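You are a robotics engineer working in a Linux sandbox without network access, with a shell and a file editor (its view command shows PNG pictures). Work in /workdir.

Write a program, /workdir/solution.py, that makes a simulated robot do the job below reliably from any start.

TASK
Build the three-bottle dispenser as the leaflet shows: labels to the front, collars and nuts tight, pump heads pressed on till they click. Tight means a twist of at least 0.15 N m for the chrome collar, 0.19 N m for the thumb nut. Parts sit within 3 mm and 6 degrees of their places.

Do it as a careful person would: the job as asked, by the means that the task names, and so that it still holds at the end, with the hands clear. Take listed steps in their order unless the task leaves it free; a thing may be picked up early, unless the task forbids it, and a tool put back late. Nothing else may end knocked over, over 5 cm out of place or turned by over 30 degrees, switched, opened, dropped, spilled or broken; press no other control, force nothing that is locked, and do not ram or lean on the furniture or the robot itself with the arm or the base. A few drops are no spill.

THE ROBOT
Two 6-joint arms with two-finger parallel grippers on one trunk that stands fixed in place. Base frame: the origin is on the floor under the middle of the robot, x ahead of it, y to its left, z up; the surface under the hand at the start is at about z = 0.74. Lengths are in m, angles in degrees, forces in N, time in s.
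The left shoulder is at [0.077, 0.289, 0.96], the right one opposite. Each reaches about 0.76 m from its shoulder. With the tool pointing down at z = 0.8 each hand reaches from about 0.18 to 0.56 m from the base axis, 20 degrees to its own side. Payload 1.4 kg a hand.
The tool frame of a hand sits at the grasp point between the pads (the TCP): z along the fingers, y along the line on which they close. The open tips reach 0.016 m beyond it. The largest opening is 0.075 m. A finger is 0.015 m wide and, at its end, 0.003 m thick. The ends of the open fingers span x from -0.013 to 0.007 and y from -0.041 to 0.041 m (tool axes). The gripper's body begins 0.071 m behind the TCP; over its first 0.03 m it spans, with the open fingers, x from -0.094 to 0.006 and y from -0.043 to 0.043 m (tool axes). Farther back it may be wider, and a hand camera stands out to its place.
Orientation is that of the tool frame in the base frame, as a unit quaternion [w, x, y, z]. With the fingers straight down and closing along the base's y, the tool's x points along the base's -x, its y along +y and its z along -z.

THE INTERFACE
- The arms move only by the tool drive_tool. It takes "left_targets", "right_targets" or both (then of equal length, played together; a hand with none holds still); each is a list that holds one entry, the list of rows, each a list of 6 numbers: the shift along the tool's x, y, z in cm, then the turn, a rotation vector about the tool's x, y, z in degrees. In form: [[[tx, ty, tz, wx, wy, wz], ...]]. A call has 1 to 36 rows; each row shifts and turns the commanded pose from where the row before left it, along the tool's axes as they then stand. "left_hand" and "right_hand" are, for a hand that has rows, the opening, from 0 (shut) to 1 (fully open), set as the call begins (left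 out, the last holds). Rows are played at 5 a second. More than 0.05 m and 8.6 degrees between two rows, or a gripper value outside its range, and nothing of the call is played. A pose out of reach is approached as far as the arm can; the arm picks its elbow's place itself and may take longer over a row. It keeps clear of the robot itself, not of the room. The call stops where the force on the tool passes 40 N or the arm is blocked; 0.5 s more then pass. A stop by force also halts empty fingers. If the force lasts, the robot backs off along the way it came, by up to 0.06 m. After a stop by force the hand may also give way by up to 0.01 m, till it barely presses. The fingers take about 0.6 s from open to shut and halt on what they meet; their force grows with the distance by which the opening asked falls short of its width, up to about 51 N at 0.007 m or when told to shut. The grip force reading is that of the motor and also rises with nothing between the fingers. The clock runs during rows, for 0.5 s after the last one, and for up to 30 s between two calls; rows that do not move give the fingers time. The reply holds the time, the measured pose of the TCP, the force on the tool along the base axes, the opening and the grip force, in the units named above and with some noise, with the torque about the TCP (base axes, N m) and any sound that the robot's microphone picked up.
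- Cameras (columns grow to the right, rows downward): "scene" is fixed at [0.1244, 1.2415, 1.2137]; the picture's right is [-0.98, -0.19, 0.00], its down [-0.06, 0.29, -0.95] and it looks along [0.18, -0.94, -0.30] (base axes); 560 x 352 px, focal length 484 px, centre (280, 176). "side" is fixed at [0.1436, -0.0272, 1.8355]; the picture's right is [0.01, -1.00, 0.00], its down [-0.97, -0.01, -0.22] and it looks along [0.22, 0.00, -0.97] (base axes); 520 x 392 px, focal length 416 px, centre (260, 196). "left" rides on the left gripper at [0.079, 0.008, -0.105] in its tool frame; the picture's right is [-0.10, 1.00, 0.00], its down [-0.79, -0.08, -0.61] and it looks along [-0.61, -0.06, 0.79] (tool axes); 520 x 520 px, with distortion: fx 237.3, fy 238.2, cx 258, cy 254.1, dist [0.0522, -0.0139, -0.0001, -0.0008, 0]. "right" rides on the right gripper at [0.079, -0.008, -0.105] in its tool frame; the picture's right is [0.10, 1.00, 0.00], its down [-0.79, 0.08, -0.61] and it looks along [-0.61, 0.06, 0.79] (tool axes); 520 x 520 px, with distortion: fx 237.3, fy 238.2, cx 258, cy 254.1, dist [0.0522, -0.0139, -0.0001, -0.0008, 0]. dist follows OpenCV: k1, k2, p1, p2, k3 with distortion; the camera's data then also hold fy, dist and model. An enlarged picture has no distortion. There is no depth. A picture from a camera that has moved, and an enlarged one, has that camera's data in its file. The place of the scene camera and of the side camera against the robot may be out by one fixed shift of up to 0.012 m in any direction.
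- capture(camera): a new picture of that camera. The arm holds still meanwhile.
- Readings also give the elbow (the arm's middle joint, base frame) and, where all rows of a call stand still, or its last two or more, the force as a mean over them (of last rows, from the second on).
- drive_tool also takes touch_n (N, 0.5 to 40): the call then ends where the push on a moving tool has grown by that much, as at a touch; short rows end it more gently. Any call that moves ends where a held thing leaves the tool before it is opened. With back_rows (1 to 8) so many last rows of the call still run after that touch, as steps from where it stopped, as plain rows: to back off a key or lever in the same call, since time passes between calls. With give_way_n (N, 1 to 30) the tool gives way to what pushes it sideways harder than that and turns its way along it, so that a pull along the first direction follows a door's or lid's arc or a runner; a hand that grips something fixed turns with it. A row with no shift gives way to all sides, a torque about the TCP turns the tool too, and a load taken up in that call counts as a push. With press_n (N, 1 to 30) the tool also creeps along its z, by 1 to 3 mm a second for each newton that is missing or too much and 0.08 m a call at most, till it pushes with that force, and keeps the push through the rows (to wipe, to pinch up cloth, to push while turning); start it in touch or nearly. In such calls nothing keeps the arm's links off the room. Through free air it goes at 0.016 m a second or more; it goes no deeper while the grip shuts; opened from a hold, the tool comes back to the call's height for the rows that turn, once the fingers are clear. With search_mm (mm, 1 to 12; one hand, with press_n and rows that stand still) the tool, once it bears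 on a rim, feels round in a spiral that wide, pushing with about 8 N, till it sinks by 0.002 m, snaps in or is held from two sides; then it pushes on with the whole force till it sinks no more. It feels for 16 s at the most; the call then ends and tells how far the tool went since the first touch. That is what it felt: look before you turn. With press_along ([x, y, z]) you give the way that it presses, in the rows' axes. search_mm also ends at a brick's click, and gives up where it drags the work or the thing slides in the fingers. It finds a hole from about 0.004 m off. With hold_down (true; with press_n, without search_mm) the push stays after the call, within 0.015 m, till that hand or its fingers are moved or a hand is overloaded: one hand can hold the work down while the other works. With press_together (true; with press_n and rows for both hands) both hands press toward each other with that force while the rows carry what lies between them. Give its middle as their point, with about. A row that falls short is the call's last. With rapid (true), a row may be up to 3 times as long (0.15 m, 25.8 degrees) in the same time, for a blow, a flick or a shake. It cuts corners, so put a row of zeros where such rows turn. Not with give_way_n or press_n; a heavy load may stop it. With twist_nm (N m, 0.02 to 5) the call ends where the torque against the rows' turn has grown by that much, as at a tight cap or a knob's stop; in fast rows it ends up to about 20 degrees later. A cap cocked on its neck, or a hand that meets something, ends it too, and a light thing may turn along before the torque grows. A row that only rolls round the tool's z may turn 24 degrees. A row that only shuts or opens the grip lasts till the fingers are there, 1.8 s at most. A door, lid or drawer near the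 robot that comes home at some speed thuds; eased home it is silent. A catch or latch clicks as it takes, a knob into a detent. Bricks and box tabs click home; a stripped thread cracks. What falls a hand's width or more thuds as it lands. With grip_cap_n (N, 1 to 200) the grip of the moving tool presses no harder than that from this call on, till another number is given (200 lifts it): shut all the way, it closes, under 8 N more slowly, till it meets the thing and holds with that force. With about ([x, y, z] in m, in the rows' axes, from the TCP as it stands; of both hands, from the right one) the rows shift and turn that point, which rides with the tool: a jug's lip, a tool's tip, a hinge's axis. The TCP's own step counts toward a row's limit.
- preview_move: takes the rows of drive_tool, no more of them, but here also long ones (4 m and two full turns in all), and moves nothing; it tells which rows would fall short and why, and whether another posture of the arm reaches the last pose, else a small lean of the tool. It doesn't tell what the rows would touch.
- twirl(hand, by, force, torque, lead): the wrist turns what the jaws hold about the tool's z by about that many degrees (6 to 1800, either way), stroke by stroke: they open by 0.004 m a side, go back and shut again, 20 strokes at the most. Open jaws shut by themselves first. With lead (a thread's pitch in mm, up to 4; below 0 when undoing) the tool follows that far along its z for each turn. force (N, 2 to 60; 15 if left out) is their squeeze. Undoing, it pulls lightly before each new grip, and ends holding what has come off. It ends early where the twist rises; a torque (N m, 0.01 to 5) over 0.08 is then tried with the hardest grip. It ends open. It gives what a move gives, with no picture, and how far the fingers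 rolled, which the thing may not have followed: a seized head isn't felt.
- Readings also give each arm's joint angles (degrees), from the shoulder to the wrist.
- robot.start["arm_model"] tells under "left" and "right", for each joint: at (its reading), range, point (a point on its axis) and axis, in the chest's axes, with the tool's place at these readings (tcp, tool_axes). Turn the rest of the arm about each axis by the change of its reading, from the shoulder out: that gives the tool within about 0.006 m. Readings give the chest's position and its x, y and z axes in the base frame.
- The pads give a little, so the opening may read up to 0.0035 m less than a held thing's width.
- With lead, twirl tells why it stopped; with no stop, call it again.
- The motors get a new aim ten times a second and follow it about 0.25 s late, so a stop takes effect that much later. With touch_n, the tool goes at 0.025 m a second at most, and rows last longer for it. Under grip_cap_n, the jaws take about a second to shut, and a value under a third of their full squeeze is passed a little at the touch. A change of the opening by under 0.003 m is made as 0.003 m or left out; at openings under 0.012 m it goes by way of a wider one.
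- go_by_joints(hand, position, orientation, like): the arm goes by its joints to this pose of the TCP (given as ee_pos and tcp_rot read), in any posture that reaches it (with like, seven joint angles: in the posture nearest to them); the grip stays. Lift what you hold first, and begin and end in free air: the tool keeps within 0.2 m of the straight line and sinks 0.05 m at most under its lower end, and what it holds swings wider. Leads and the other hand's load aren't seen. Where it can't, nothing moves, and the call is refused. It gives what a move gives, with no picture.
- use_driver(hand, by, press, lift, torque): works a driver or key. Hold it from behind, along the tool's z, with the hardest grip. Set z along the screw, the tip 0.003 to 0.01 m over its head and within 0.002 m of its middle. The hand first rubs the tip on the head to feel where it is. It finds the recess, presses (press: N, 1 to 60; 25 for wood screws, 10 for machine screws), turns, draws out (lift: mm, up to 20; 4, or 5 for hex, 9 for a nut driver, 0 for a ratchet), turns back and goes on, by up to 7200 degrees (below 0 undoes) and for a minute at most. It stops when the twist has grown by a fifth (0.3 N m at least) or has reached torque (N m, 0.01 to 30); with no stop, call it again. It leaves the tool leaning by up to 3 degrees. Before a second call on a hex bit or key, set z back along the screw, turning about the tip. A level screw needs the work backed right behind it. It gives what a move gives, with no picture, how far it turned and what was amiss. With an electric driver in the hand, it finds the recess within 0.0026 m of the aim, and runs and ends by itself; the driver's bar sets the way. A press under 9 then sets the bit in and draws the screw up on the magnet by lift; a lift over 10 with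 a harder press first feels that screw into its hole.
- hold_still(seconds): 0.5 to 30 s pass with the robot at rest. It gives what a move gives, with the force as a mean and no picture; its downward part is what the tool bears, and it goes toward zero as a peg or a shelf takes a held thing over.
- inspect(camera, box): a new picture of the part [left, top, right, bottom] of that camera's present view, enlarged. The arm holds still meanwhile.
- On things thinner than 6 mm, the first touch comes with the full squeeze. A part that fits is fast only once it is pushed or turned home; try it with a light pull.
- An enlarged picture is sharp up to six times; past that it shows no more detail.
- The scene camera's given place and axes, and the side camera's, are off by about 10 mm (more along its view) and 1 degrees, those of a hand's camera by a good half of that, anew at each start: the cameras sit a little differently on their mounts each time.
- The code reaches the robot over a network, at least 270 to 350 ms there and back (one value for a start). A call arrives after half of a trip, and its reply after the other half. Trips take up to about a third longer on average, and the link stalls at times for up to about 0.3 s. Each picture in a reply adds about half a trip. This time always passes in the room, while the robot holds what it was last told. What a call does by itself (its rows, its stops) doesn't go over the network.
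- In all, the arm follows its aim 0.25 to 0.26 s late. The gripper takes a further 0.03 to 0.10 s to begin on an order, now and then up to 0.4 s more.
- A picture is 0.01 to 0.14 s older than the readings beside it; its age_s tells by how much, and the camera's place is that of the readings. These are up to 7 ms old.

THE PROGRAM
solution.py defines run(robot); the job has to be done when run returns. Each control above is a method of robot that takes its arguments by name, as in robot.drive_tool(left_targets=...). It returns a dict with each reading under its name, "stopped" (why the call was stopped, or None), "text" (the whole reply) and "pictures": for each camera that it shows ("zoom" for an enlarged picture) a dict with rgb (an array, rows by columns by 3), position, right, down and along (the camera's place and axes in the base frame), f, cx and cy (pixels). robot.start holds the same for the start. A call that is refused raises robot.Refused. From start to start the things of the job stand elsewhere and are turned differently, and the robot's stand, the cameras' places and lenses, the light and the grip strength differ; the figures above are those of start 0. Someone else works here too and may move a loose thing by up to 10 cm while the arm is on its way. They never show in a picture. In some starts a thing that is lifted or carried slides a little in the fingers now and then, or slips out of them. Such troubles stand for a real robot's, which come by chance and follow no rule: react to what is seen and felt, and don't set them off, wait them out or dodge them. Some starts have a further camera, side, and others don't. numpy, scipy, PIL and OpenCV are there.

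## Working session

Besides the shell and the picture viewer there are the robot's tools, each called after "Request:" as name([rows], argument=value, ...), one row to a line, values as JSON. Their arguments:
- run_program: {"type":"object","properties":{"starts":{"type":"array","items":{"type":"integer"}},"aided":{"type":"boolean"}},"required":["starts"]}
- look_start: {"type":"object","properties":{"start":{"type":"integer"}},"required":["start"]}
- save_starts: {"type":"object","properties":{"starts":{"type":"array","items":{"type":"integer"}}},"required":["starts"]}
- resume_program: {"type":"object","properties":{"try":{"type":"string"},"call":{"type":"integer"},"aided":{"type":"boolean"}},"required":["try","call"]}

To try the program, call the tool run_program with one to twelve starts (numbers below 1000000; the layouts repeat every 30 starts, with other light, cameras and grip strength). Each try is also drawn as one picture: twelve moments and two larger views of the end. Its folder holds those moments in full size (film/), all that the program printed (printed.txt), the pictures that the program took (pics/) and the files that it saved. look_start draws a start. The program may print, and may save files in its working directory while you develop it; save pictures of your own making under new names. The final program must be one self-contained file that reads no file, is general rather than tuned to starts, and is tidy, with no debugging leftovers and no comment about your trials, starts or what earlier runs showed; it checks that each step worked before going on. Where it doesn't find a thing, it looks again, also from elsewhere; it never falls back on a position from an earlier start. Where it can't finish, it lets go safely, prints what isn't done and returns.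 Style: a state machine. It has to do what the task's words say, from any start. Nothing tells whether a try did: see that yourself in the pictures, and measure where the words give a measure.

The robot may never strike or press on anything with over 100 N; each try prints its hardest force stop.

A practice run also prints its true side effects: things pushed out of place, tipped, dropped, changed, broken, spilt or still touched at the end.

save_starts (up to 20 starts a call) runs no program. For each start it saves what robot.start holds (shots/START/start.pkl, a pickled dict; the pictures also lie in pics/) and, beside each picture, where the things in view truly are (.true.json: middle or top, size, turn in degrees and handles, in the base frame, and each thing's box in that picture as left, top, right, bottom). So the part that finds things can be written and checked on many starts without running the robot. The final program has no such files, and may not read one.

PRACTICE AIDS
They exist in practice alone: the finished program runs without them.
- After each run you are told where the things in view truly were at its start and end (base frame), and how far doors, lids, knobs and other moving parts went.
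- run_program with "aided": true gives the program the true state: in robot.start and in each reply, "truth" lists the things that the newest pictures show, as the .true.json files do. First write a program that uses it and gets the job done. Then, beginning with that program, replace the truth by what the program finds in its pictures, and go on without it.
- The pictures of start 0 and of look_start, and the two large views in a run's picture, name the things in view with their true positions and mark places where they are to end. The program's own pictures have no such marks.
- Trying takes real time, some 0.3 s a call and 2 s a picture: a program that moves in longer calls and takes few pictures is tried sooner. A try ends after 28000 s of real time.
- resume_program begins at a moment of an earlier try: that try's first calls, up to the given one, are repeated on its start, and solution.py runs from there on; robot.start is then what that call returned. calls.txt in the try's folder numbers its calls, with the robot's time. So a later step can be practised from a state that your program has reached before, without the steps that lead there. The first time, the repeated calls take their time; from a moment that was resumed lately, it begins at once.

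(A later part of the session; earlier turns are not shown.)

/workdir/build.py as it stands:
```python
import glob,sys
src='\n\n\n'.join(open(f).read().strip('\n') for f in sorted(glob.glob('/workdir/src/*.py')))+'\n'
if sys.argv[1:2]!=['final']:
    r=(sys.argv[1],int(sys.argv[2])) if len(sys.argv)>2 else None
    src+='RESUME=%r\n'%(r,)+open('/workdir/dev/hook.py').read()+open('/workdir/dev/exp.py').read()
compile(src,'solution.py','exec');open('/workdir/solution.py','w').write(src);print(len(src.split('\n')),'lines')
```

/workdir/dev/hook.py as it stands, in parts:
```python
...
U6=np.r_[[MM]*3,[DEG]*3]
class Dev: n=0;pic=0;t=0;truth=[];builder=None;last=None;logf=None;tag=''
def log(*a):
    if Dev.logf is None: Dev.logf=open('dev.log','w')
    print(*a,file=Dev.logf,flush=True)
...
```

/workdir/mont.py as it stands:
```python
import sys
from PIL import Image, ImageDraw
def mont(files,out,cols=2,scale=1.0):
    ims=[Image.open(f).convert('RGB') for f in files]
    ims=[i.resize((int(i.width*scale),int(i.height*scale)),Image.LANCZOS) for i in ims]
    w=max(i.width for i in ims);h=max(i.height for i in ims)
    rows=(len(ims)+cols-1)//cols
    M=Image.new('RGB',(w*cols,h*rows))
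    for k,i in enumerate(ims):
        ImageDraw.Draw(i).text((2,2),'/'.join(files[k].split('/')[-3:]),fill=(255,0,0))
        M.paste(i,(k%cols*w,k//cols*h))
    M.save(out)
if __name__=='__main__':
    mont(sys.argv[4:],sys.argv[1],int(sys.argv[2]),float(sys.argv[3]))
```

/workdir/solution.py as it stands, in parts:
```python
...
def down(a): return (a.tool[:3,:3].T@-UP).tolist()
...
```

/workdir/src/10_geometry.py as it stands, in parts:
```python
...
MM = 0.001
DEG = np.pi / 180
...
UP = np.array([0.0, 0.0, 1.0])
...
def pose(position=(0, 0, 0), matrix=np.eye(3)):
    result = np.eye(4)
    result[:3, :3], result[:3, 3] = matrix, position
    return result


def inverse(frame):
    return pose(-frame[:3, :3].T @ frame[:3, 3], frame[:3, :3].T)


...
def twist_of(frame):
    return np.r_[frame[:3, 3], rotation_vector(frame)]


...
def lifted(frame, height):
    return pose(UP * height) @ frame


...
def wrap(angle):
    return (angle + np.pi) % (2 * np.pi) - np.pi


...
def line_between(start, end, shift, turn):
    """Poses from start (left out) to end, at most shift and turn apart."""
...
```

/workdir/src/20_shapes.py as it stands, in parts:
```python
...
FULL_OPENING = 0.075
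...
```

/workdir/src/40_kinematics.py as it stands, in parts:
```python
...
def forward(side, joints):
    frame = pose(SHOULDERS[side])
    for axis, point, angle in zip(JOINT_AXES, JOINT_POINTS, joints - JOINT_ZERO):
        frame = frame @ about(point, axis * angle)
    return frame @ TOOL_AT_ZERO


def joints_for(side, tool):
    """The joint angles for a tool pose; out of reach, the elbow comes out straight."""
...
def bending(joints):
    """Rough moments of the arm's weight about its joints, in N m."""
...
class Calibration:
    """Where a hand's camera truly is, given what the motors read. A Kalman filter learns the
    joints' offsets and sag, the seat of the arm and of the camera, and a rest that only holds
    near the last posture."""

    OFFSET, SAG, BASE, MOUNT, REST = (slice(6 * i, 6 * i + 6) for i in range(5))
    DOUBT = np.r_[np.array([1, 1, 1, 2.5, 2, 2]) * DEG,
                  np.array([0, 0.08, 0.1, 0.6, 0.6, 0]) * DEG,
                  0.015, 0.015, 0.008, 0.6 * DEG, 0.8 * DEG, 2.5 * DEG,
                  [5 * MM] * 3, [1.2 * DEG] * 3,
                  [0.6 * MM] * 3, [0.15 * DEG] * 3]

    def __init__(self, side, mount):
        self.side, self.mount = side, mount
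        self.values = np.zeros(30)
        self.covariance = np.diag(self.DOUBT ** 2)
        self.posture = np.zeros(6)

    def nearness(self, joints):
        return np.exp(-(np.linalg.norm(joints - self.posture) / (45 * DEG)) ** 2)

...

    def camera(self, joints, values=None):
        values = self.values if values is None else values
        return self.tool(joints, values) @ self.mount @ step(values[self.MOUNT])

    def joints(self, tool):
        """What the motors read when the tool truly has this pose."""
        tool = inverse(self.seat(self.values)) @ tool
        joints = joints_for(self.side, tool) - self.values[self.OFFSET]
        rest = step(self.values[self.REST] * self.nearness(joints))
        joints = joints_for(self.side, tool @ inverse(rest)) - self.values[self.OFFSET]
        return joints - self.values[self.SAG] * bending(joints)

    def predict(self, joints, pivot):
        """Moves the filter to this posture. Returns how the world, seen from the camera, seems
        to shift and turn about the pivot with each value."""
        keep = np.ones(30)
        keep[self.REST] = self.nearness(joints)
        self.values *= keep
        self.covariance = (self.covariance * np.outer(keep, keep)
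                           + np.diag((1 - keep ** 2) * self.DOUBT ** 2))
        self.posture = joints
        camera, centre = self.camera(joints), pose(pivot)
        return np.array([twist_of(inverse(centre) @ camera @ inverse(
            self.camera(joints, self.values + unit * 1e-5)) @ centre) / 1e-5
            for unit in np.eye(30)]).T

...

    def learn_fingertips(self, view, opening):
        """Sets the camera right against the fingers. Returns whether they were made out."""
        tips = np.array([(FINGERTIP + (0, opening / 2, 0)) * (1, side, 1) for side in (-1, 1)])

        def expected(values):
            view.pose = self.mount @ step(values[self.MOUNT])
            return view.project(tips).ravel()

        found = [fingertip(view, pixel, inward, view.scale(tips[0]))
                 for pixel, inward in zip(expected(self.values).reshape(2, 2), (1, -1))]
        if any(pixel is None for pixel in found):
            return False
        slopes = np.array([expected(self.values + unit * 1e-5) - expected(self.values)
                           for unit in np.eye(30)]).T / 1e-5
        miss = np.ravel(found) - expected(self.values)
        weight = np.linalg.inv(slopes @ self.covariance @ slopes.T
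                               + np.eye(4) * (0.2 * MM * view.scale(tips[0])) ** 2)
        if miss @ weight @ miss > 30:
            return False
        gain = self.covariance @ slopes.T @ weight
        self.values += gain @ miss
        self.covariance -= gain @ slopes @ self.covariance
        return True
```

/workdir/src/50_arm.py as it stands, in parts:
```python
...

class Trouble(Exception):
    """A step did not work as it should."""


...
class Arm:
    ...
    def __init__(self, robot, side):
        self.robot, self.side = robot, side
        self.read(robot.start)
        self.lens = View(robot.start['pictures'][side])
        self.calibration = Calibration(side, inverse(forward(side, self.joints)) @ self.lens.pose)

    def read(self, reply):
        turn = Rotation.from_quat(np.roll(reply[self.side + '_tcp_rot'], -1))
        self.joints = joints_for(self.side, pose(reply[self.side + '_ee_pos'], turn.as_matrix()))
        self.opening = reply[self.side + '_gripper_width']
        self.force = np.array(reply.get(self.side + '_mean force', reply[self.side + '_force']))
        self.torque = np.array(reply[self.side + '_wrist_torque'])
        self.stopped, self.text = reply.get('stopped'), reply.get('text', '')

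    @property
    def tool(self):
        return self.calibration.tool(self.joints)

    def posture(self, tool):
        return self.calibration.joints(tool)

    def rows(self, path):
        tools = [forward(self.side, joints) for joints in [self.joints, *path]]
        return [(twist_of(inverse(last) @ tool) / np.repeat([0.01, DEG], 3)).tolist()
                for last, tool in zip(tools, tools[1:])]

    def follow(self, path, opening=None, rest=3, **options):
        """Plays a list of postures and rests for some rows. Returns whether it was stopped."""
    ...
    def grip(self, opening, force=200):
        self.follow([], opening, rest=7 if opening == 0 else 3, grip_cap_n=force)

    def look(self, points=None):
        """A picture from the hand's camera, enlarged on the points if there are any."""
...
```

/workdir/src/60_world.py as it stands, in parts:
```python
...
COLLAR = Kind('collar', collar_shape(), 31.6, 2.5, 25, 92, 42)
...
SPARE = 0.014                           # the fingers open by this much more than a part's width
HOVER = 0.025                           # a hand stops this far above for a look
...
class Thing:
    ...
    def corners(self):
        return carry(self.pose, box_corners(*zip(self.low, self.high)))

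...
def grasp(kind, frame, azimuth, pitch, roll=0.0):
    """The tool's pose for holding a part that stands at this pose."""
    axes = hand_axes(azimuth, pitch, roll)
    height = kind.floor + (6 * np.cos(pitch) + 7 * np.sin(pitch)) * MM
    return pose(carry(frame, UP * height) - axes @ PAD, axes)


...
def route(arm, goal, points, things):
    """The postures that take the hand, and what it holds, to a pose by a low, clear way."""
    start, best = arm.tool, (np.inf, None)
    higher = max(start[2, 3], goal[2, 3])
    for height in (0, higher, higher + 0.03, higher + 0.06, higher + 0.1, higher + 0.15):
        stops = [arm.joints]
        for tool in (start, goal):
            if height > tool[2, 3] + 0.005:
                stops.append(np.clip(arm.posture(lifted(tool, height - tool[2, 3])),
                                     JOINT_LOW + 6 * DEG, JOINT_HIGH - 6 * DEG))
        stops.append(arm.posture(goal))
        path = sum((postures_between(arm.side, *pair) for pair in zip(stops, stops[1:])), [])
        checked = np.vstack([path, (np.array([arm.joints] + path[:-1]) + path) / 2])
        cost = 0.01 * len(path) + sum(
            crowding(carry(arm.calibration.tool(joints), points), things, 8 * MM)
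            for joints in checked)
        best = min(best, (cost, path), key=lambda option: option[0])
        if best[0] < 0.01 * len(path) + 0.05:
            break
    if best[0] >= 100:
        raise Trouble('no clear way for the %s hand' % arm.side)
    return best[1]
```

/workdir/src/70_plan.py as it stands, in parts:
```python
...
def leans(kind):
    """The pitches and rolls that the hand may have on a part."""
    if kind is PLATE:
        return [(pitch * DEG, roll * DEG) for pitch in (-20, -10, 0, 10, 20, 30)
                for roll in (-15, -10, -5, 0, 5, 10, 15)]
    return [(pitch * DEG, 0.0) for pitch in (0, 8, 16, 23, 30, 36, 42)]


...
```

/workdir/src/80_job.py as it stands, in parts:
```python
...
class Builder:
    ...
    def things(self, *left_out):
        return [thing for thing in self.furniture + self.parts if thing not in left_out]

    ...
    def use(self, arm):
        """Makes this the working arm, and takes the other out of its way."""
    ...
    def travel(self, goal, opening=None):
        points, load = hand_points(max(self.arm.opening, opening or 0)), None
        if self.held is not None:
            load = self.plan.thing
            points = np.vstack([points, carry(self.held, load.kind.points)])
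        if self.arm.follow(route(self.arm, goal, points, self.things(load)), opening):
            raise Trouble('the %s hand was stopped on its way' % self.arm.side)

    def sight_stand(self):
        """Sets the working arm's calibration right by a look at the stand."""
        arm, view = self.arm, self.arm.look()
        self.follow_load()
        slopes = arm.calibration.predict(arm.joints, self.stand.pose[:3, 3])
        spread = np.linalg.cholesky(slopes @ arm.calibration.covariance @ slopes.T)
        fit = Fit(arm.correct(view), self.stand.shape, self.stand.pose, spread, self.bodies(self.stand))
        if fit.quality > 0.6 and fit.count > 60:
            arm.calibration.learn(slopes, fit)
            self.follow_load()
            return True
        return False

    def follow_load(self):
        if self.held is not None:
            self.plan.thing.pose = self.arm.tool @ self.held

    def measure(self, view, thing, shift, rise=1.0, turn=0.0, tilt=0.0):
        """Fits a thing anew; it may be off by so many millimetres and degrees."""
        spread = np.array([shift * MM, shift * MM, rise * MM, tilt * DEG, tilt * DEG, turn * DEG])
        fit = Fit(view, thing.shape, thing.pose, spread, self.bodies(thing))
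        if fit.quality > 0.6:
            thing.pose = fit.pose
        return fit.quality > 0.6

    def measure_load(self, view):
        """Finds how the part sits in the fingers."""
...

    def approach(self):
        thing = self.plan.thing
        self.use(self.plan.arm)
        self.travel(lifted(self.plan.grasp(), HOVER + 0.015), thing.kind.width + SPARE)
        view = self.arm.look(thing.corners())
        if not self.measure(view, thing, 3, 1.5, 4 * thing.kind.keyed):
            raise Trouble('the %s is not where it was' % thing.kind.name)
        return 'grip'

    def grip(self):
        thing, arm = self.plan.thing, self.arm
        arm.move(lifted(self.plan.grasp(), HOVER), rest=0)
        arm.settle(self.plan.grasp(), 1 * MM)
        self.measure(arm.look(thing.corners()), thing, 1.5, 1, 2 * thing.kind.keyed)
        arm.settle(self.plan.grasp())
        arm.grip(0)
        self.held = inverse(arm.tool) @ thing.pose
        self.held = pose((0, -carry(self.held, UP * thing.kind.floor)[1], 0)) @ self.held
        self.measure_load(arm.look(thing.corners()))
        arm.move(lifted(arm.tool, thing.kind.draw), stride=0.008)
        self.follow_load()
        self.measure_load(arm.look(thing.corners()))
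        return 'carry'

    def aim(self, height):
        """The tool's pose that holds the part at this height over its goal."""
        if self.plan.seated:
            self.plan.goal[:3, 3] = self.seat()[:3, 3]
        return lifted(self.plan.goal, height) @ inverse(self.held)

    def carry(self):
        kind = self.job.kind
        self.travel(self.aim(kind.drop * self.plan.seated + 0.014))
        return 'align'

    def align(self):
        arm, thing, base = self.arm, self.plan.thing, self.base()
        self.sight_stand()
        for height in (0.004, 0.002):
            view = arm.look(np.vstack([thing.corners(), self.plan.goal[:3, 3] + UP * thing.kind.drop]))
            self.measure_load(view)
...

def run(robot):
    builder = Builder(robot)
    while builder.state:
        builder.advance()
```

```bash
cd /workdir && grep -v '^ #' runs/012_start0/dev.log | cut -c1-200 | head -44; echo ...; sed -n '/== carry.*collar/,$p' runs/012_start0/dev.log | cut -c1-260 | grep -v 'n3 \[0. 0. 0.\]\|n7 \[0. 0. 0.\]'
```

```text
== carry @150 265s real0 pump 62
== align @151 272s real9 pump 62
  v152 stand q0.70 n97 sh0.31 d [ 1.1  0.7  0.2  0.1 -0.1  0. ] at [1.1 0.7 0.2] tilt0.2 yaw0.0 
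  v153 pump q0.88 n153 sh0.84 d [ 0.1  0.4  1.  -0.5  0.2  0. ] at [ -4.5  62.1 122.9] tilt1.1 yaw0.9 vs truth [-0.5 -0.9  1.9] yaw 0 (tilt 1)
  v153 bottle q0.69 n66 sh0.38 d [-0.7  0.3 -0.5  0.   0.  -0.3] at [-1.  64.2  5.9] tilt0.6 yaw0.0 vs truth [-0.   1.2 -0.1] yaw 0 (tilt 0)
  v156 pump q0.89 n154 sh0.83 d [-0.1 -0.1  0.1  0.  -0.   0. ] at [ -0.6  63.6 107.9] tilt0.1 yaw-0.1 vs truth [ 0.4 -0.4  1.9] yaw 0 (tilt 0)
  v156 bottle q0.67 n52 sh0.31 d [ 0.4  0.2 -0.2  0.   0.   0.1] at [-0.6 64.3  5.7] tilt0.6 yaw0.1 vs truth [ 0.4  1.3 -0.3] yaw 0 (tilt 0)
== insert @159 282s real22 pump 62
  v161 pump q0.89 n75 sh0.40 d [-0.7 -1.6  0.2 -1.   0.3  0.2] at [-1.  60.2 37.2] tilt1.0 yaw0.1 vs truth [-1.  -2.8  1.2] yaw 0 (tilt 0)
== release @161 288s real32 pump 62
   height [-1.  60.2 37.2] stopped in row 27 (right hand): the force on the tool changed by as much as was asked; the commanded pose now lies on the row's line, as far along as the tool got
== verify @163 293s real35 pump 62
  v164 stand q0.62 n92 sh0.33 d [ 0.   0.3  0.5  0.   0.  -0. ] at [0.  0.3 0.5] tilt0.0 yaw-0.0 
  v165 pump q0.90 n103 sh0.56 d [ 0.1 -0.6  1.6  0.3 -0.2  0. ] at [-0.9 59.7 38.8] tilt0.7 yaw0.1 vs truth [-0.9 -3.3  2.8] yaw 0 (tilt 0)
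== choose @165 293s real37 pump 62
== approach @165 293s real39 pump 0 right pitch/roll [23.  0.] az75 seat cost3.5
  v167 pump q0.89 n102 sh0.57 d [1.8 2.1 2.5 0.  0.  0. ] at [ 131.8 -249.9    8.5] tilt0.0 yaw0.0 vs truth [1.8 2.1 2.5] yaw 0 (tilt 0)
== grip @167 300s real44 pump 0
  v172 pump q0.91 n103 sh0.55 d [ 0.2 -2.   0.6  0.   0.   0. ] at [ 132.  -251.9    9.1] tilt0.0 yaw0.0 vs truth [2.  0.1 3.1] yaw 0 (tilt 0)
  v177 pump q0.83 n57 sh0.33 d [-0.4 -1.3 -0.1 -1.1 -0.8  0.9] at [ 133.5 -254.8    9. ] tilt1.4 yaw1.0 vs truth [ 2.5 -2.8  3. ] yaw 0 (tilt 1)
  v179 pump q0.91 n148 sh0.79 d [ 0.2  1.2 -0.   2.4 -0.4 -0.2] at [ 133.5 -248.6   85.8] tilt1.5 yaw0.9 vs truth [2.5 3.4 3.8] yaw 0 (tilt 0)
== carry @179 319s real60 pump 0
== align @180 324s real65 pump 0
  v181 stand q0.72 n184 sh0.58 d [ 0.3 -0.1  0.1 -0.1 -0.  -0. ] at [ 0.3 -0.1  0.1] tilt0.1 yaw-0.0 
  v182 pump q0.87 n141 sh0.79 d [ 0.3  0.3 -0.4 -0.6  0.6  0. ] at [ -4.5  -2.8 119.6] tilt1.3 yaw-29.3 vs truth [-0.5 -0.8  1.6] yaw 0 (tilt 2)
  v182 bottle q0.71 n60 sh0.36 d [-0.1 -0.7 -0.5  0.   0.   0. ] at [-1.3 -0.4  6.6] tilt0.1 yaw0.3 vs truth [-0.3 -0.4  0.6] yaw 0 (tilt 0)
  v186 pump q0.87 n143 sh0.80 d [ 0.   0.  -0.1 -0.7  0.6  0. ] at [ -2.2  -1.5 108.8] tilt0.8 yaw-30.1 vs truth [-1.2  0.5  0.8] yaw 0 (tilt 1)
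  v186 bottle q0.66 n52 sh0.34 d [-0.7  0.5 -0.4  0.   0.   0.2] at [-2.   0.   6.1] tilt0.1 yaw0.5 vs truth [-1.   0.   0.1] yaw 0 (tilt 0)
== insert @188 334s real77 pump 0
  v190 pump q0.89 n64 sh0.35 d [-0.1 -0.1  0.1  1.  -0.7 -0.2] at [ 0.1  3.4 38.2] tilt1.7 yaw-30.2 vs truth [0.1 3.4 0.2] yaw 0 (tilt 1)
== release @190 340s real85 pump 0
   height [ 0.1  3.4 38.2] None
== verify @192 345s real88 pump 0
  v193 stand q0.74 n199 sh0.60 d [-1.8  0.8  0.3 -0.   0.1  0.1] at [-1.8  0.8  0.3] tilt0.1 yaw0.1 
  v194 pump q0.89 n102 sh0.57 d [-0.5 -2.9  0.4 -0.  -0.   0. ] at [-0.4  0.5 38.6] tilt1.7 yaw-30.2 vs truth [-0.4  0.5  2.6] yaw 0 (tilt 0)
== choose @194 345s real90 pump 0
== approach @194 345s real91 pump -62 right pitch/roll [23.  0.] az75 seat cost3.8
  v196 pump q0.92 n106 sh0.57 d [1.9 1.  2.9 0.  0.  0. ] at [ 131.9 -299.     8.9] tilt0.0 yaw0.0 vs truth [1.9 1.  2.9] yaw 0 (tilt 0)
== grip @196 352s real96 pump -62
  v201 pump q0.94 n108 sh0.56 d [ 0.2 -0.6  1.6  0.   0.   0. ] at [ 132.1 -299.6   10.4] tilt0.0 yaw0.0 vs truth [2.1 0.4 4.4] yaw 0 (tilt 0)
  v205 pump q0.89 n70 sh0.38 d [-0.1 -0.7 -0.4 -1.2  0.1  0.2] at [ 132.4 -301.7   10. ] tilt1.2 yaw0.1 vs truth [ 2.4 -1.7  4. ] yaw 0 (tilt 0)
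  v207 pump q0.93 n156 sh0.82 d [ 0.2  1.3 -0.2  1.  -0.2 -0.1] at [ 133.7 -298.5   88.5] tilt0.2 yaw-0.0 vs truth [1.7 1.5 3.5] yaw 0 (tilt 0)
== carry @207 369s real111 pump -62
== align @208 374s real117 pump -62
...
== carry @235 421s real167 collar 62
 #236 428s drive r n27 [-238.9  414.3  -42.2]  F [-2.1 -2.4 -0.7] T [0.02, 0.01, -0.01] w30.0 f51   
== align @236 428s real177 collar 62
  v237 stand q0.73 n131 sh0.40 d [-0.  -0.8 -0.2 -0.1  0.  -0.1] at [-0.  -0.8 -0.2] tilt0.1 yaw-0.1 
  v238 collar q0.92 n81 sh0.80 d [-0.1 -0.1  0.  -0.1  0.   0. ] at [  2.4  62.5 153.5] tilt0.4 yaw60.2 vs truth [-0.6 -0.5  0.5] yaw 0 (tilt 0)
  v238 pump q0.97 n36 sh0.19 d [-0.4  0.4  0.1  0.   0.   0. ] at [-1.3 60.1 38.9] tilt0.7 yaw0.1 vs truth [-1.3 -2.9  2.9] yaw 0 (tilt 0)
 #239 431s drive r n4 [ 8.1  1.1 10.4]  F [ 1.   1.3 -0.1] T [0.0, 0.03, 0.02] w30.0 f51   
 #240 433s drive r n4 [-5.8  1.5 -3.1]  F [-0.8 -0.8 -0.5] T [-0.03, 0.01, 0.05] w30.0 f51   
 #241 435s drive r n4 [ 2.7 -0.6  1.5]  F [2.1 2.8 0. ] T [-0.04, 0.01, 0.01] w30.0 f51   
  v242 collar q0.92 n81 sh0.80 d [ 0.   0.  -0.   0.3 -0.2 -0.1] at [ -1.9  59.4 138.2] tilt0.1 yaw60.1 vs truth [-0.9  1.4  1.2] yaw 0 (tilt 1)
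  v242 pump q0.00 n0 sh0.00 d [0. 0. 0. 0. 0. 0.] at [-1.3 60.1 38.9] tilt0.7 yaw0.1 vs truth [-1.3 -2.9  2.9] yaw 0 (tilt 0)
 #243 437s drive r n4 [-1.6  0.3 -0.1]  F [-1.1 -1.4 -0.7] T [-0.02, 0.0, 0.01] w30.0 f51   
 #244 438s drive r n4 [ 3.3 -0.7  2.1]  F [-1.5 -2.2 -0.6] T [0.02, 0.0, 0.0] w30.0 f51   
 #245 440s drive r n4 [ 1.9 -0.   1.2]  F [-0.2 -0.6  0.1] T [0.03, 0.01, 0.04] w30.0 f51   
== insert @245 440s real191 collar 62
 #246 443s drive r n20 [18.1 -0.8 46.1] {'touch_n': 6} F [-2.3 -2.9 -0.1] T [0.03, -0.01, 0.02] w30.0 f51 stopped in row 8 (right hand): the force on the tool changed by as much as was asked; the commanded pose now lies on the row's line, as far along as the t
  v247 collar q0.88 n77 sh0.80 d [ 0.1  0.  -0.  -0.  -0.1  0.1] at [ -2.4  59.6 124.4] tilt0.1 yaw59.8 vs truth [-1.4  0.6  0.4] yaw 0 (tilt 0)
== release @247 443s real196 collar 62
   height [ -2.4  59.6 124.4] stopped in row 8 (right hand): the force on the tool changed by as much as was asked; the commanded pose now lies on the row's line, as far along as the tool got
  truth {'centre': [0.369, 0.109, 0.872], 'foot_top_z': [0.864, 0.879], 'yaw': -31.0, 'tilt': 0}
 #248 446s drive r n8 [-0.7  2.2 -0.2] {'press_n': 3, 'press_along': [0.3779382094146556, -0.002743674344583913, 0.9258267559946272], 'twist_nm': 0.25} F [-0.5 -1.1  0. ] T [-0.01, 0.0, 0.07] w30.0 f51   
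  v249 collar q0.91 n71 sh0.71 d [-0.2 -0.   0.1  0.   0.  -0. ] at [ -3.6  58.2 110.9] tilt0.7 yaw30.2 vs truth [-1.6  0.2  0.9] yaw 0 (tilt 1)
  STROKE 0 turned -30 Tz 0.07 [ -3.5  58.6 110.8] {'centre': [0.368, 0.108, 0.858], 'foot_top_z': [0.85, 0.866], 'yaw': -61.0, 'tilt': 1} {'centre': [0.37, 0.05, 0.795], 'foot_top_z': [0.74, 0.85], 'yaw': -90.0, 'tilt': 0} None
 #251 451s drive r n10 [ 1.4 -4.3 -0. ]  F [-2.1 -2.1 -0.3] T [0.03, -0.03, -0.02] w41.1 f0   
  v252 collar q0.33 n33 sh0.90 d [-0.  -1.1 -1.1  0.   0.   0. ] at [ -3.6  57.  109.7] tilt0.7 yaw30.2 vs truth [-2.6 -5.   9.7] yaw 0 (tilt 12)
 #254 458s drive r n14 [-1.   2.7 -0.2] {'press_n': 3, 'press_along': [0.38069635977560223, 0.009259578973369107, 0.9246537415978161], 'twist_nm': 0.25} F [-2.2 -2.   3.1] T [0.0, -0.02, -0.01] w7.0 f40   
  v255 collar q0.55 n35 sh0.58 d [ 3.5  0.3  2.3 -0.6  0.2  0.6] at [ -0.6  61.7 112.9] tilt1.2 yaw-28.6 vs truth [-1.6 -1.3 11.9] yaw 0 (tilt 0)
  STROKE 1 turned -59 Tz -0.01 [ -4.5  61.4 110.7] {'centre': [0.371, 0.113, 0.848], 'foot_top_z': [0.841, 0.856], 'yaw': -40.0, 'tilt': 0} {'centre': [0.37, 0.05, 0.795], 'foot_top_z': [0.74, 0.85], 'yaw': -90.0, 'tilt': 0} None
 #257 463s drive r n10 [-2.  -3.3  1.2]  F [-2.3 -2.2 -0.3] T [0.03, -0.04, -0.04] w41.8 f0   
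  v258 collar q0.30 n29 sh0.89 d [0.6 0.4 0.6 0.  0.  0. ] at [ -3.4  61.9 111.3] tilt1.5 yaw-29.1 vs truth [-3.4 -1.1 10.3] yaw 0 (tilt 0)
 #260 472s drive r n14 [ 1.4  4.5 -1. ] {'press_n': 3, 'press_along': [0.3738873274813701, 0.008436162569899637, 0.9274357646273582], 'twist_nm': 0.25} F [-2.2 -2.5  4.8] T [0.0, -0.03, 0.06] w7.0 f20   
  v261 collar q0.35 n23 sh0.59 d [ 2.3 -0.2  2.   0.3 -0.9 -0.1] at [  0.2  64.3 112.1] tilt2.9 yaw-88.0 vs truth [-0.8  1.3 11.1] yaw 0 (tilt 0)
  STROKE 2 turned -59 Tz 0.06 [ -2.8  64.8 110.5] {'centre': [0.371, 0.113, 0.848], 'foot_top_z': [0.841, 0.856], 'yaw': -41.0, 'tilt': 0} {'centre': [0.37, 0.05, 0.795], 'foot_top_z': [0.74, 0.85], 'yaw': -90.0, 'tilt': 0} None
 #263 477s drive r n10 [-3.5 -5.7  1.8]  F [-1.7 -1.8  0. ] T [0.05, -0.02, -0.03] w42.2 f0   
  v264 collar q0.39 n34 sh0.80 d [1.1 0.7 0.8 0.  0.  0. ] at [ -1.2  65.2 110.9] tilt2.2 yaw-87.9 vs truth [-2.2  2.2  9.9] yaw 0 (tilt 0)
 #266 484s drive r n14 [ 2.8  7.  -1.6] {'press_n': 3, 'press_along': [0.36958266315513416, 0.014287110276713519, 0.9290880117486713], 'twist_nm': 0.25} F [-1.8 -2.7  4.1] T [-0.09, -0.03, 0.05] w30.0 f20   
  v267 collar q0.35 n24 sh0.63 d [ 1.3  0.2  2.7 -0.4  2.9 -0.5] at [  0.4  65.2 111.8] tilt0.5 yaw-147.2 vs truth [-0.6  5.2 11.8] yaw 0 (tilt 2)
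  STROKE 3 turned -59 Tz 0.05 [ -0.7  65.2 109.2] {'centre': [0.371, 0.11, 0.849], 'foot_top_z': [0.84, 0.857], 'yaw': -99.0, 'tilt': 2} {'centre': [0.37, 0.05, 0.795], 'foot_top_z': [0.74, 0.85], 'yaw': -90.0, 'tilt': 0} None
 #269 489s drive r n10 [-3.4 -7.8  1.9]  F [-2.  -2.5 -0.1] T [-0.01, -0.07, -0.04] w41.8 f0   
  v270 collar q0.52 n49 sh0.85 d [ 1.8 -0.1  0.8  0.   0.   0. ] at [  1.4  65.  109.9] tilt2.4 yaw-146.7 vs truth [1.4 2.  9.9] yaw 0 (tilt 0)
 #272 496s drive r n14 [ 3.2  7.5 -1.8] {'press_n': 3, 'press_along': [0.36562495176916016, 0.0159660533884871, 0.930625316538829], 'twist_nm': 0.25} F [-2.1 -1.9  3.4] T [-0.05, -0.05, 0.06] w31.1 f18   
  v273 collar q0.36 n24 sh0.61 d [ 1.2  1.   3.8 -0.1  0.1  0.1] at [  2.2  67.9 111.5] tilt2.5 yaw154.7 vs truth [ 0.2  6.9 11.5] yaw 0 (tilt 1)
  STROKE 4 turned -59 Tz 0.06 [  1.   66.7 107.7] {'centre': [0.372, 0.111, 0.848], 'foot_top_z': [0.84, 0.856], 'yaw': -156.0, 'tilt': 1} {'centre': [0.37, 0.05, 0.795], 'foot_top_z': [0.74, 0.85], 'yaw': -90.0, 'tilt': 0} None
 #275 501s drive r n10 [-6.2 -8.5  2.9]  F [-2.6 -2.2 -0.5] T [-0.01, -0.04, -0.01] w41.8 f0   
  v276 collar q0.49 n40 sh0.74 d [ 1.8 -0.   0.1  0.   0.   0. ] at [  2.8  66.9 107.8] tilt2.6 yaw154.6 vs truth [2.8 3.9 7.8] yaw 0 (tilt 0)
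 #278 508s drive r n14 [ 2.7 10.9 -1.4] {'press_n': 3, 'press_along': [0.36262606869110997, 0.001105390096588816, 0.931934070853923], 'twist_nm': 0.25} F [-1.3 -1.2  5.8] T [-0.05, -0.06, 0.05] w31.1 f18   
  v279 collar q0.43 n23 sh0.48 d [ 0.1  0.5  1.4 -1.   1.4  0.8] at [  3.1  68.1 106.8] tilt3.4 yaw96.6 vs truth [2.1 6.1 6.8] yaw 0 (tilt 0)
  STROKE 5 turned -59 Tz 0.05 [  3.   67.8 105.4] {'centre': [0.371, 0.112, 0.847], 'foot_top_z': [0.84, 0.855], 'yaw': 147.0, 'tilt': 0} {'centre': [0.37, 0.05, 0.795], 'foot_top_z': [0.74, 0.85], 'yaw': -90.0, 'tilt': 0} None
 #281 513s drive r n10 [ -3.8 -10.9   1.8]  F [-2.5 -1.9  0.1] T [0.01, -0.05, -0.01] w41.8 f0   
  v282 collar q0.58 n38 sh0.59 d [-1.1  0.8  0.2  0.   0.   0. ] at [  2.   68.4 105.8] tilt2.5 yaw95.7 vs truth [2.  6.4 5.8] yaw 0 (tilt 0)
 #284 520s drive r n14 [ 1.  11.3 -0.7] {'press_n': 3, 'press_along': [0.3684343785146876, -0.006866276243235124, 0.9296284004800237], 'twist_nm': 0.25} F [-1.9 -1.5  5.4] T [-0.16, -0.11, 0.05] w30.7 f18   
  v285 collar q0.64 n37 sh0.52 d [ 1.2  0.1  4.6  0.5 -0.6 -0.5] at [  6.5  65.9 108.3] tilt1.6 yaw36.7 vs truth [5.5 3.9 9.3] yaw 0 (tilt 0)
  STROKE 6 turned -59 Tz 0.05 [  5.2  66.2 103.8] {'centre': [0.371, 0.112, 0.847], 'foot_top_z': [0.839, 0.855], 'yaw': 90.0, 'tilt': 0} {'centre': [0.37, 0.05, 0.795], 'foot_top_z': [0.74, 0.85], 'yaw': -90.0, 'tilt': 0} None
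 #287 525s drive r n10 [ -1.9 -13.    1.2]  F [-2.4 -1.8 -0.4] T [0.04, -0.03, 0.0] w41.8 f0   
  v288 collar q0.44 n32 sh0.66 d [-2.2 -0.1 -1.   0.   0.   0. ] at [  4.3  65.9 107.4] tilt1.6 yaw36.7 vs truth [4.3 5.9 7.4] yaw 0 (tilt 1)
 #290 532s drive r n14 [-1.  11.1  0.1] {'press_n': 3, 'press_along': [0.38193594853192486, -0.006291674275283107, 0.9241673798905873], 'twist_nm': 0.25} F [-1.5 -1.4  5.8] T [-0.11, -0.04, 0.05] w30.7 f18   
  v291 collar q0.65 n34 sh0.47 d [ 0.8 -0.1  0.2 -0.7  3.6 -0.5] at [  8.9  63.7 106.1] tilt5.4 yaw-22.3 vs truth [5.9 1.7 7.1] yaw 0 (tilt 1)
  STROKE 7 turned -59 Tz 0.05 [  7.2  63.7 106.6] {'centre': [0.373, 0.112, 0.847], 'foot_top_z': [0.839, 0.855], 'yaw': 32.0, 'tilt': 1} {'centre': [0.37, 0.05, 0.795], 'foot_top_z': [0.74, 0.85], 'yaw': -90.0, 'tilt': 0} None
 #293 537s drive r n10 [  0.2 -13.5   0.5]  F [-2.9 -1.   1.4] T [0.03, 0.02, -0.01] w41.8 f1   
  v294 collar q0.47 n32 sh0.61 d [ 1.8 -0.7 -0.8  0.   0.   0. ] at [ 10.6  63.  105.3] tilt5.4 yaw-22.3 vs truth [10.6  6.   6.3] yaw 0 (tilt 3)
 #296 542s drive r n14 [-5.4  5.6  2. ] {'press_n': 3, 'press_along': [0.4123272316147932, -0.017391782805679257, 0.9108697930877502], 'twist_nm': 0.25} F [-2.4 -2.6 -1.8] T [0.01, -0.01, -0.04] w30.7 f18 stopped in row 4 (right hand): the torque grew by the a
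  v297 collar q0.46 n23 sh0.45 d [-1.6 -1.4 -2.7 -0.3 -0.7  0.7] at [  6.1  63.9 103.9] tilt4.5 yaw-30.5 vs truth [6.1 3.9 4.9] yaw 0 (tilt 1)
  STROKE 8 turned -9 Tz -0.04 [  7.8  64.6 106.5] {'centre': [0.37, 0.11, 0.847], 'foot_top_z': [0.839, 0.855], 'yaw': 24.0, 'tilt': 1} {'centre': [0.37, 0.05, 0.795], 'foot_top_z': [0.74, 0.85], 'yaw': -90.0, 'tilt': 0} stopped in row 4 (right hand): the torq
```

```bash
cd /workdir && grep ' stand q' runs/006_start0/dev.log | cut -c1-70 | tail -8; python3 mont.py /tmp/m.png 3 1 runs/006_start0/v/0134.jpg runs/012_start0/v/0237.jpg runs/012_start0/v/0164.jpg runs/012_start0/v/0238.jpg runs/012_start0/v/0258.jpg runs/012_start0/v/0285.jpg
```

```text
  v40 stand q0.86 n384 sh1.00 d [0.  0.  0.  0.1 0.1 0. ] at [0. 0. 0.
  v43 stand q0.79 n354 sh1.00 d [-0.2 -0.5  0.4  0.1 -0.1  0.1] at [-0
  v61 stand q0.72 n288 sh0.86 d [ 0.2  0.4 -0.4  0.1 -0.1  0. ] at [ 0
  v74 stand q0.49 n194 sh0.85 d [ 0.1 -0.1  0.2 -0.  -0.   0. ] at [ 0
  v91 stand q0.87 n118 sh0.44 d [ 0.1  0.2  0.3  0.  -0.   0.1] at [0.
  v104 stand q0.76 n110 sh0.47 d [-0.2  0.1  0.3  0.  -0.  -0. ] at [-
  v121 stand q0.69 n77 sh0.36 d [-0.8 -0.2  0.3 -0.  -0.  -0.1] at [-0
  v134 stand q0.18 n28 sh0.51 d [0.  0.2 0.1 0.  0.  0. ] at [0.  0.2 
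```

View /tmp/m.png

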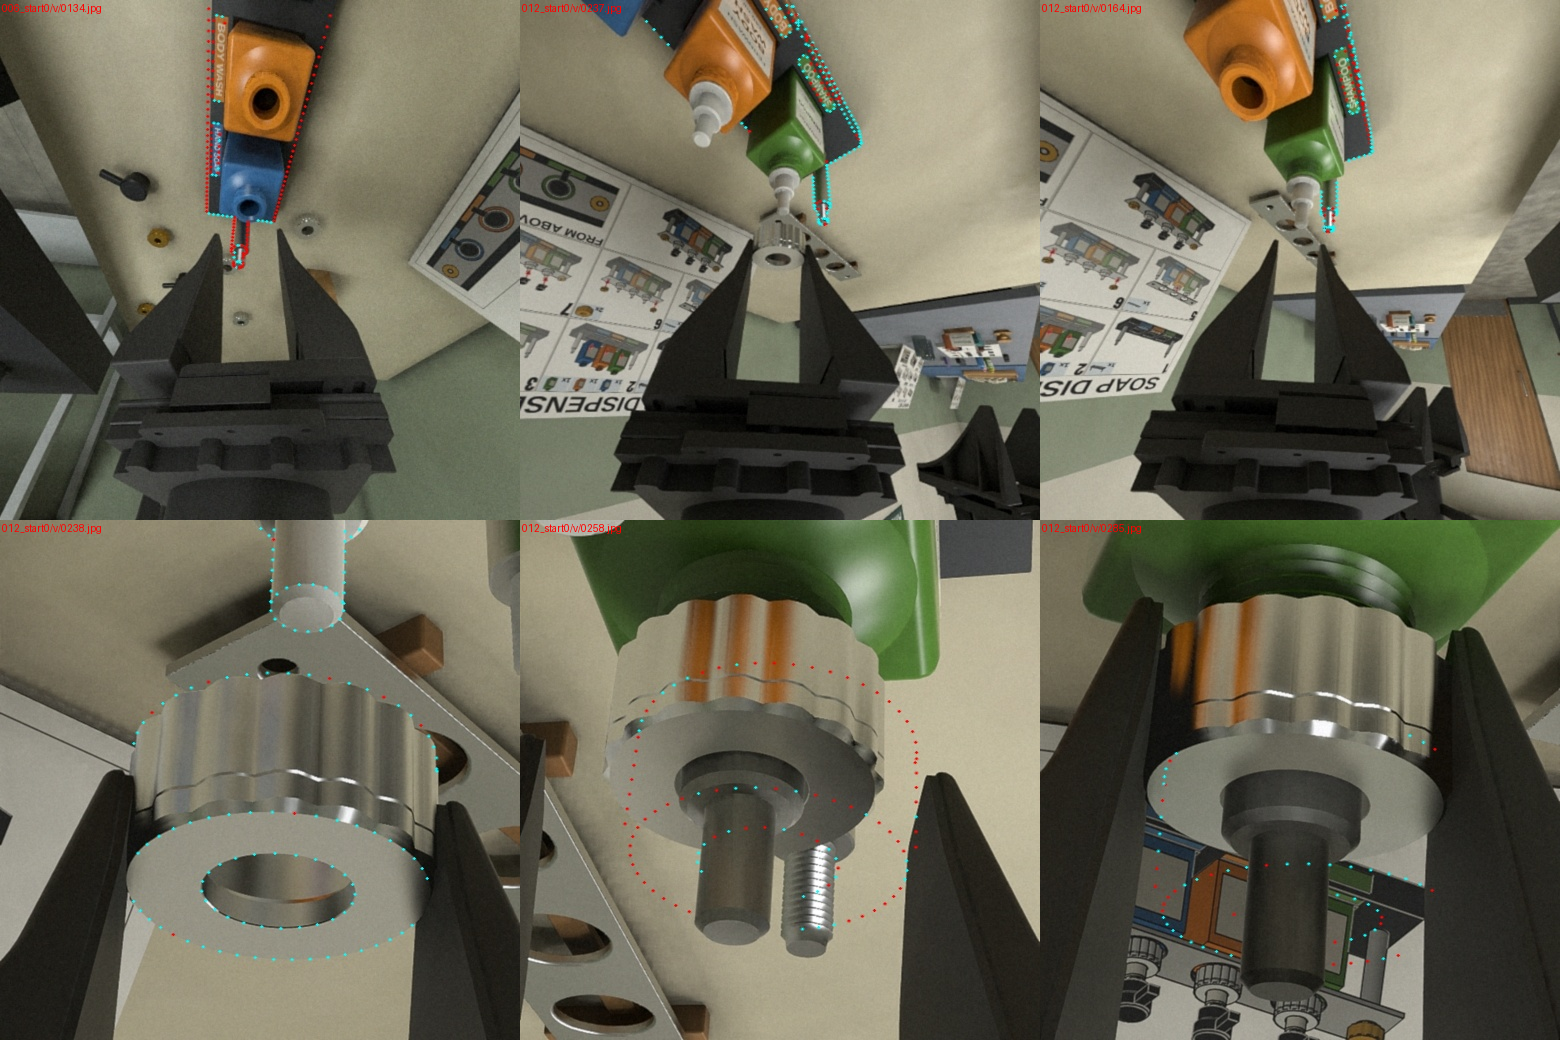

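```bash
cd /workdir && python3 - <<'E'
p='src/40_kinematics.py';s=open(p).read()
s=s.replace('''joints' offsets and sag, the seat of the arm and of the camera, and a rest that only holds
    near the last posture."""

    OFFSET, SAG, BASE, MOUNT, REST =''','''joints' offsets and sag, the seat of the arm and of the camera, and the joints' play, which
    only holds near the last posture."""

    OFFSET, SAG, BASE, MOUNT, PLAY =''')
s=s.replace("[0.6 * MM] * 3, [0.15 * DEG] * 3]","np.array([0.22, 0.1, 0.1, 0.2, 0.2, 0.2]) * DEG]")
s=s.replace("/ (45 * DEG)) ** 2)","/ (30 * DEG)) ** 2)")
a=s.index("    def tool(self");b=s.index("    def camera(")
s=s[:a]+'''    def error(self, joints, values):
        return (values[self.OFFSET] + values[self.SAG] * bending(joints)
                + values[self.PLAY] * self.nearness(joints))

    def tool(self, joints, values=None):
        values = self.values if values is None else values
        return self.seat(values) @ forward(self.side, joints + self.error(joints, values))

'''+s[b:]
a=s.index("        tool = inverse(self.seat(self.values)) @ tool");b=s.index("    def predict(")
s=s[:a]+'''        true = joints_for(self.side, inverse(self.seat(self.values)) @ tool)
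        return true - self.error(true - self.error(true, self.values), self.values)

'''+s[b:]
s=s.replace("keep[self.REST] = self.nearness(joints)","keep[self.PLAY] = 1.0 if np.allclose(joints, self.posture, atol=0.05 * DEG) else 0.0")
s=s.replace("gain.T\n\n\n\n    def learn_f","gain.T\n\n    def learn_f")
open(p,'w').write(s)

p='src/50_arm.py';s=open(p).read()
a=s.index('    def rows(');b=s.index('    def grip(')
s=s[:a]+'''    def follow(self, path, opening=None, rest=2, **options):
        """Plays a list of postures and rests for some rows. Returns whether it was stopped."""
        path = [self.aim, *path]
        tools = [forward(self.side, joints) for joints in path]
        rows = [(twist_of(inverse(last) @ tool) / np.repeat([0.01, DEG], 3)).tolist()
                for last, tool in zip(tools, tools[1:])] + [[0.0] * 6] * rest
        if opening is not None:
            options[self.side + '_hand'] = float(min(opening / FULL_OPENING, 1))
        for first in range(0, len(rows), 36):
            options[self.side + '_targets'] = [rows[first:first + 36]]
            self.read(self.robot.drive_tool(**options))
            if self.stopped:
                break
        self.aim = self.joints if self.stopped or 'press_n' in options else path[-1]
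        return bool(self.stopped)

    def line(self, start, goal, stride):
        return [self.posture(tool) for tool in line_between(start, goal, stride, 5 * DEG)]

    def move(self, goal, stride=0.012, **options):
        """Goes straight to a pose. Returns whether it was stopped."""
        return self.follow(self.line(self.calibration.tool(self.aim), goal, stride), **options)

    def arrive(self, goal, rise=RISE, way=None, opening=None):
        """Comes down to a pose from above, always by the same run-up of the joints, so that their
        friction and play come out the same each time. way leads to the top of the descent."""
        top = lifted(goal, rise)
        if way is None:
            way = self.line(self.calibration.tool(self.aim), top, 0.015)
        path = way[:-1] + [way[-1] - RUN_UP / 2] + [way[-1] - RUN_UP] * 2 + [way[-1]]
        if self.follow(path + self.line(top, goal, 0.008), opening):
            raise Trouble('the %s hand met something' % self.side)
        self.aim = self.joints

    def press(self, force, seconds, **options):
        """Pushes straight down."""
        self.follow([], rest=int(5 * seconds), press_n=force,
                    press_along=(-self.tool[2, :3]).tolist(), **options)

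'''+s[b:]
s=s.replace("        self.read(robot.start)\n","        self.read(robot.start)\n        self.aim = self.joints      # the posture that was asked for last\n")
s=s.replace("class Trouble(","RUN_UP = np.array([1.1, 0, 0, 0, 1.4, 1.4]) * DEG\nRISE = 0.012\n\n\nclass Trouble(")
s=s.replace("rest=7 if opening == 0 else 3","rest=5 if opening == 0 else 2")
open(p,'w').write(s)

p='src/60_world.py';s=open(p).read()
s=s.replace("stops = [arm.joints]","stops = [arm.aim]").replace("np.array([arm.joints] + path[:-1])","np.array([arm.aim] + path[:-1])")
open(p,'w').write(s)

p='src/80_job.py';s=open(p).read()
a=s.index("        if self.arm.follow(route(");b=s.index("    def sight_stand")
s=s[:a]+'''        way = route(self.arm, lifted(goal, RISE), points, self.things(load))
        self.arm.arrive(goal, way=way, opening=opening)

'''+s[b:]
s=s.replace("if fit.quality > 0.6 and fit.count > 60:","if fit.quality > 0.5 and fit.count > 50:")
a=s.index("    def approach(self)");b=s.index("def run(robot)")
s=s[:a]+'''    def approach(self):
        thing = self.plan.thing
        self.use(self.plan.arm)
        self.travel(lifted(self.plan.grasp(), HOVER), thing.kind.width + SPARE)
        view = self.arm.look(thing.corners())
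        if not self.measure(view, thing, 3, 1.5, 4 * thing.kind.keyed):
            raise Trouble('the %s is not where it was' % thing.kind.name)
        return 'grip'

    def grip(self):
        thing, arm = self.plan.thing, self.arm
        arm.arrive(self.plan.grasp(), HOVER + RISE)
        self.measure(arm.look(thing.corners()), thing, 1.5, 1, 2 * thing.kind.keyed)
        if np.linalg.norm(arm.tool[:3, 3] - self.plan.grasp()[:3, 3]) > 1.5 * MM:
            arm.arrive(self.plan.grasp(), HOVER)
        arm.grip(0)
        self.held = inverse(arm.tool) @ thing.pose
        self.held = pose((0, -carry(self.held, UP * thing.kind.floor)[1], 0)) @ self.held
        arm.move(lifted(arm.tool, thing.kind.draw), stride=0.008)
        self.follow_load()
        self.measure_load(arm.look(thing.corners()))
        return 'carry'

    def aim(self, height):
        """The tool's pose that holds the part at this height over its goal."""
        return lifted(self.plan.goal, height) @ inverse(self.held)

    def carry(self):
        kind = self.job.kind
        self.travel(self.aim(kind.drop * self.plan.seated + 0.008))
        return 'align'

    def align(self):
        arm, thing, base, goal = self.arm, self.plan.thing, self.base(), self.plan.goal
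        height = thing.kind.drop * self.plan.seated + 0.004
        for _ in range(5):
            self.sight_stand()
            view = arm.look(np.vstack([thing.corners(), carry(goal, [UP * (height - 0.025)])]))
            self.measure_load(view)
            if base and self.plan.seated:
                self.measure(view, base, 1, 0.3, base.kind.keyed)
                goal[:2, 3] = self.seat()[:2, 3]
            miss = twist_of(inverse(goal) @ thing.pose)
            log('  miss', miss / U6)
            if np.hypot(*miss[:2]) < 0.8 * MM and np.abs(miss[3:]).max() < 1 * DEG:
                break
            arm.arrive(self.aim(height))
        return 'insert'

    def insert(self):
        self.arm.press(4, 1.5 + self.job.kind.drop / 0.016)
        self.follow_load()
        self.measure_load(self.arm.look(self.plan.thing.corners()))
        return 'release'

    def release(self):
        arm, thing = self.arm, self.plan.thing
        arm.grip(thing.kind.width + 0.01)
        self.held = None
        arm.move(lifted(arm.tool, 0.04), stride=0.01)
        return 'verify'

    def verify(self):
        thing = self.plan.thing
        self.sight_stand()
        self.measure(self.arm.look(thing.corners()), thing, 1.5, 2, 2 * thing.kind.keyed, 0.5)
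        if self.plan.seated:
            self.job.thing, self.job.done = thing, True
        return 'choose'


'''+s[b:]
open(p,'w').write(s)
E
cat > dev/exp.py <<'E'
def height(b): b.follow_load();return carry(inverse(b.stand.pose),b.plan.thing.pose[:3,3])/MM
def near(b,name,P):
    c=[t for t in Dev.truth if t['name'].endswith(name)]
    if not c: return None
    t=min(c,key=lambda t:np.linalg.norm(np.array(t['centre'][:2])-P[:2,3]));return [t[k] for k in('centre','foot_top_z','yaw','tilt')]
def screw(b,n,force):
    a=b.arm;t=b.plan.thing;k=t.kind;pitch=leans(k)[b.plan.row][0];az=np.arctan2(a.tool[1,1],a.tool[0,1])-np.pi/2
    seat=b.plan.goal.copy();seat[2,3]=t.pose[2,3];b.held=None;last=None
    for i in range(n):
        def P(x,dz=0): return a.posture(lifted(grasp(k,seat,az+x*DEG,pitch),dz))
        a.follow([a.aim]*2+[P(x) for x in np.linspace(0 if i==0 else -30,30,9)[1:]],k.width+.012,grip_cap_n=force)
        t.pose=seat.copy();v=a.look(t.corners());ok=b.measure(v,t,2,2);tr=near(b,k.name,t.pose)
        if ok: seat[2,3]=t.pose[2,3]
        a.follow([a.aim]*5+[P(x,-.002) for x in np.linspace(30,-30,9)[1:]],0,grip_cap_n=force)
        log('  STROKE',i,'before',tr,near(b,'stand',t.pose)[::2],'Tz',a.torque[2],'lag',(a.aim-a.joints)/DEG,a.stopped or '')
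        if last is not None and abs(wrap((tr[2]-last)*DEG))<20*DEG and i>2: break
        last=tr[2]
    b.held=None
def experiment(b):
    a=b.arm
    if not hasattr(Dev,'fresh'):
        Dev.fresh=1
        for x in b.arms:
            if not hasattr(x,'aim'):
                x.aim=x.joints;c=x.calibration;c.values[24:]=0;c.covariance[24:]=0;c.covariance[:,24:]=0;c.covariance[:6,:6]+=np.eye(6)*(.1*DEG)**2
        if b.state=='align': b.plan.goal[:3,3]=b.seat()[:3,3]
    if b.state=='release': log('   height',height(b),a.stopped)
    if b.state=='release' and b.job.kind is COLLAR:
        screw(b,30,15);return True
E
sed -i "s/^COLLAR = .*/COLLAR = Kind('collar', collar_shape(), 31.6, 2.5, 25, 92, 42)/" src/60_world.py; python3 build.py 012_start0 236
```

```text
1310 lines
```

Request:
resume_program(try="012_start0", call=236, aided=true)

```text
start 0: the program ran to its end; ended at 624 s after 73 calls; force stops 0; side effects: hk disp collar2 is still touched; picture: runs/013_start0/film.png
truly, at the start (base frame, m): square shampoo bottle middle [0.364, 0.335, 0.789], turned -71.0 degrees; white pump middle [0.5, -0.202, 0.795], turned -90.0 degrees; square body wash bottle middle [0.382, 0.474, 0.789], turned 12.0 degrees; white pump middle [0.5, -0.25, 0.795], turned -90.0 degrees; square hand soap bottle middle [0.227, 0.171, 0.789], turned -53.0 degrees; white pump middle [0.5, -0.298, 0.795], turned -90.0 degrees; locking plate middle [0.48, 0.35, 0.754], turned -90.0 degrees; chrome collar middle [0.453, -0.095, 0.747], turned 56.0 degrees; pump head middle [0.246, -0.066, 0.75], turned -116.0 degrees; chrome collar middle [0.36, -0.182, 0.747], turned -69.0 degrees; pump head middle [0.286, -0.233, 0.75], turned -78.0 degrees; chrome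 collar middle [0.398, -0.338, 0.747], turned -56.0 degrees; pump head middle [0.299, -0.34, 0.75], turned -63.0 degrees; thumb nut middle [0.268, -0.144, 0.747], turned -102.0 degrees; thumb nut middle [0.223, -0.327, 0.747], turned -134.0 degrees; dispenser stand middle [0.37, 0.05, 0.795], turned -90.0 degrees
truly, at the end (base frame, m): square shampoo bottle middle [0.37, 0.112, 0.795], turned -92.0 degrees; white pump middle [0.37, 0.05, 0.825], turned -121.0 degrees; square body wash bottle middle [0.369, 0.05, 0.795], turned -90.0 degrees; white pump middle [0.37, -0.013, 0.825], turned -150.0 degrees; square hand soap bottle middle [0.37, -0.013, 0.795], turned -90.0 degrees; white pump middle [0.37, 0.112, 0.825], turned -90.0 degrees; locking plate middle [0.48, 0.35, 0.754], turned -90.0 degrees; chrome collar middle [0.453, -0.095, 0.747], turned 56.0 degrees; pump head middle [0.246, -0.066, 0.75], turned -116.0 degrees; chrome collar middle [0.36, -0.182, 0.747], turned -69.0 degrees; pump head middle [0.286, -0.233, 0.75], turned -78.0 degrees; chrome collar middle [0.37, 0.112, 0.842], turned -56.0 degrees; pump head middle [0.299, -0.34, 0.75], turned -63.0 degrees; thumb nut middle [0.268, -0.144, 0.747], turned -102.0 degrees; thumb nut middle [0.223, -0.327, 0.747], turned -134.0 degrees; dispenser stand middle [0.37, 0.05, 0.795], turned -90.0 degrees
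calls 309 time 623.9 real 332
```

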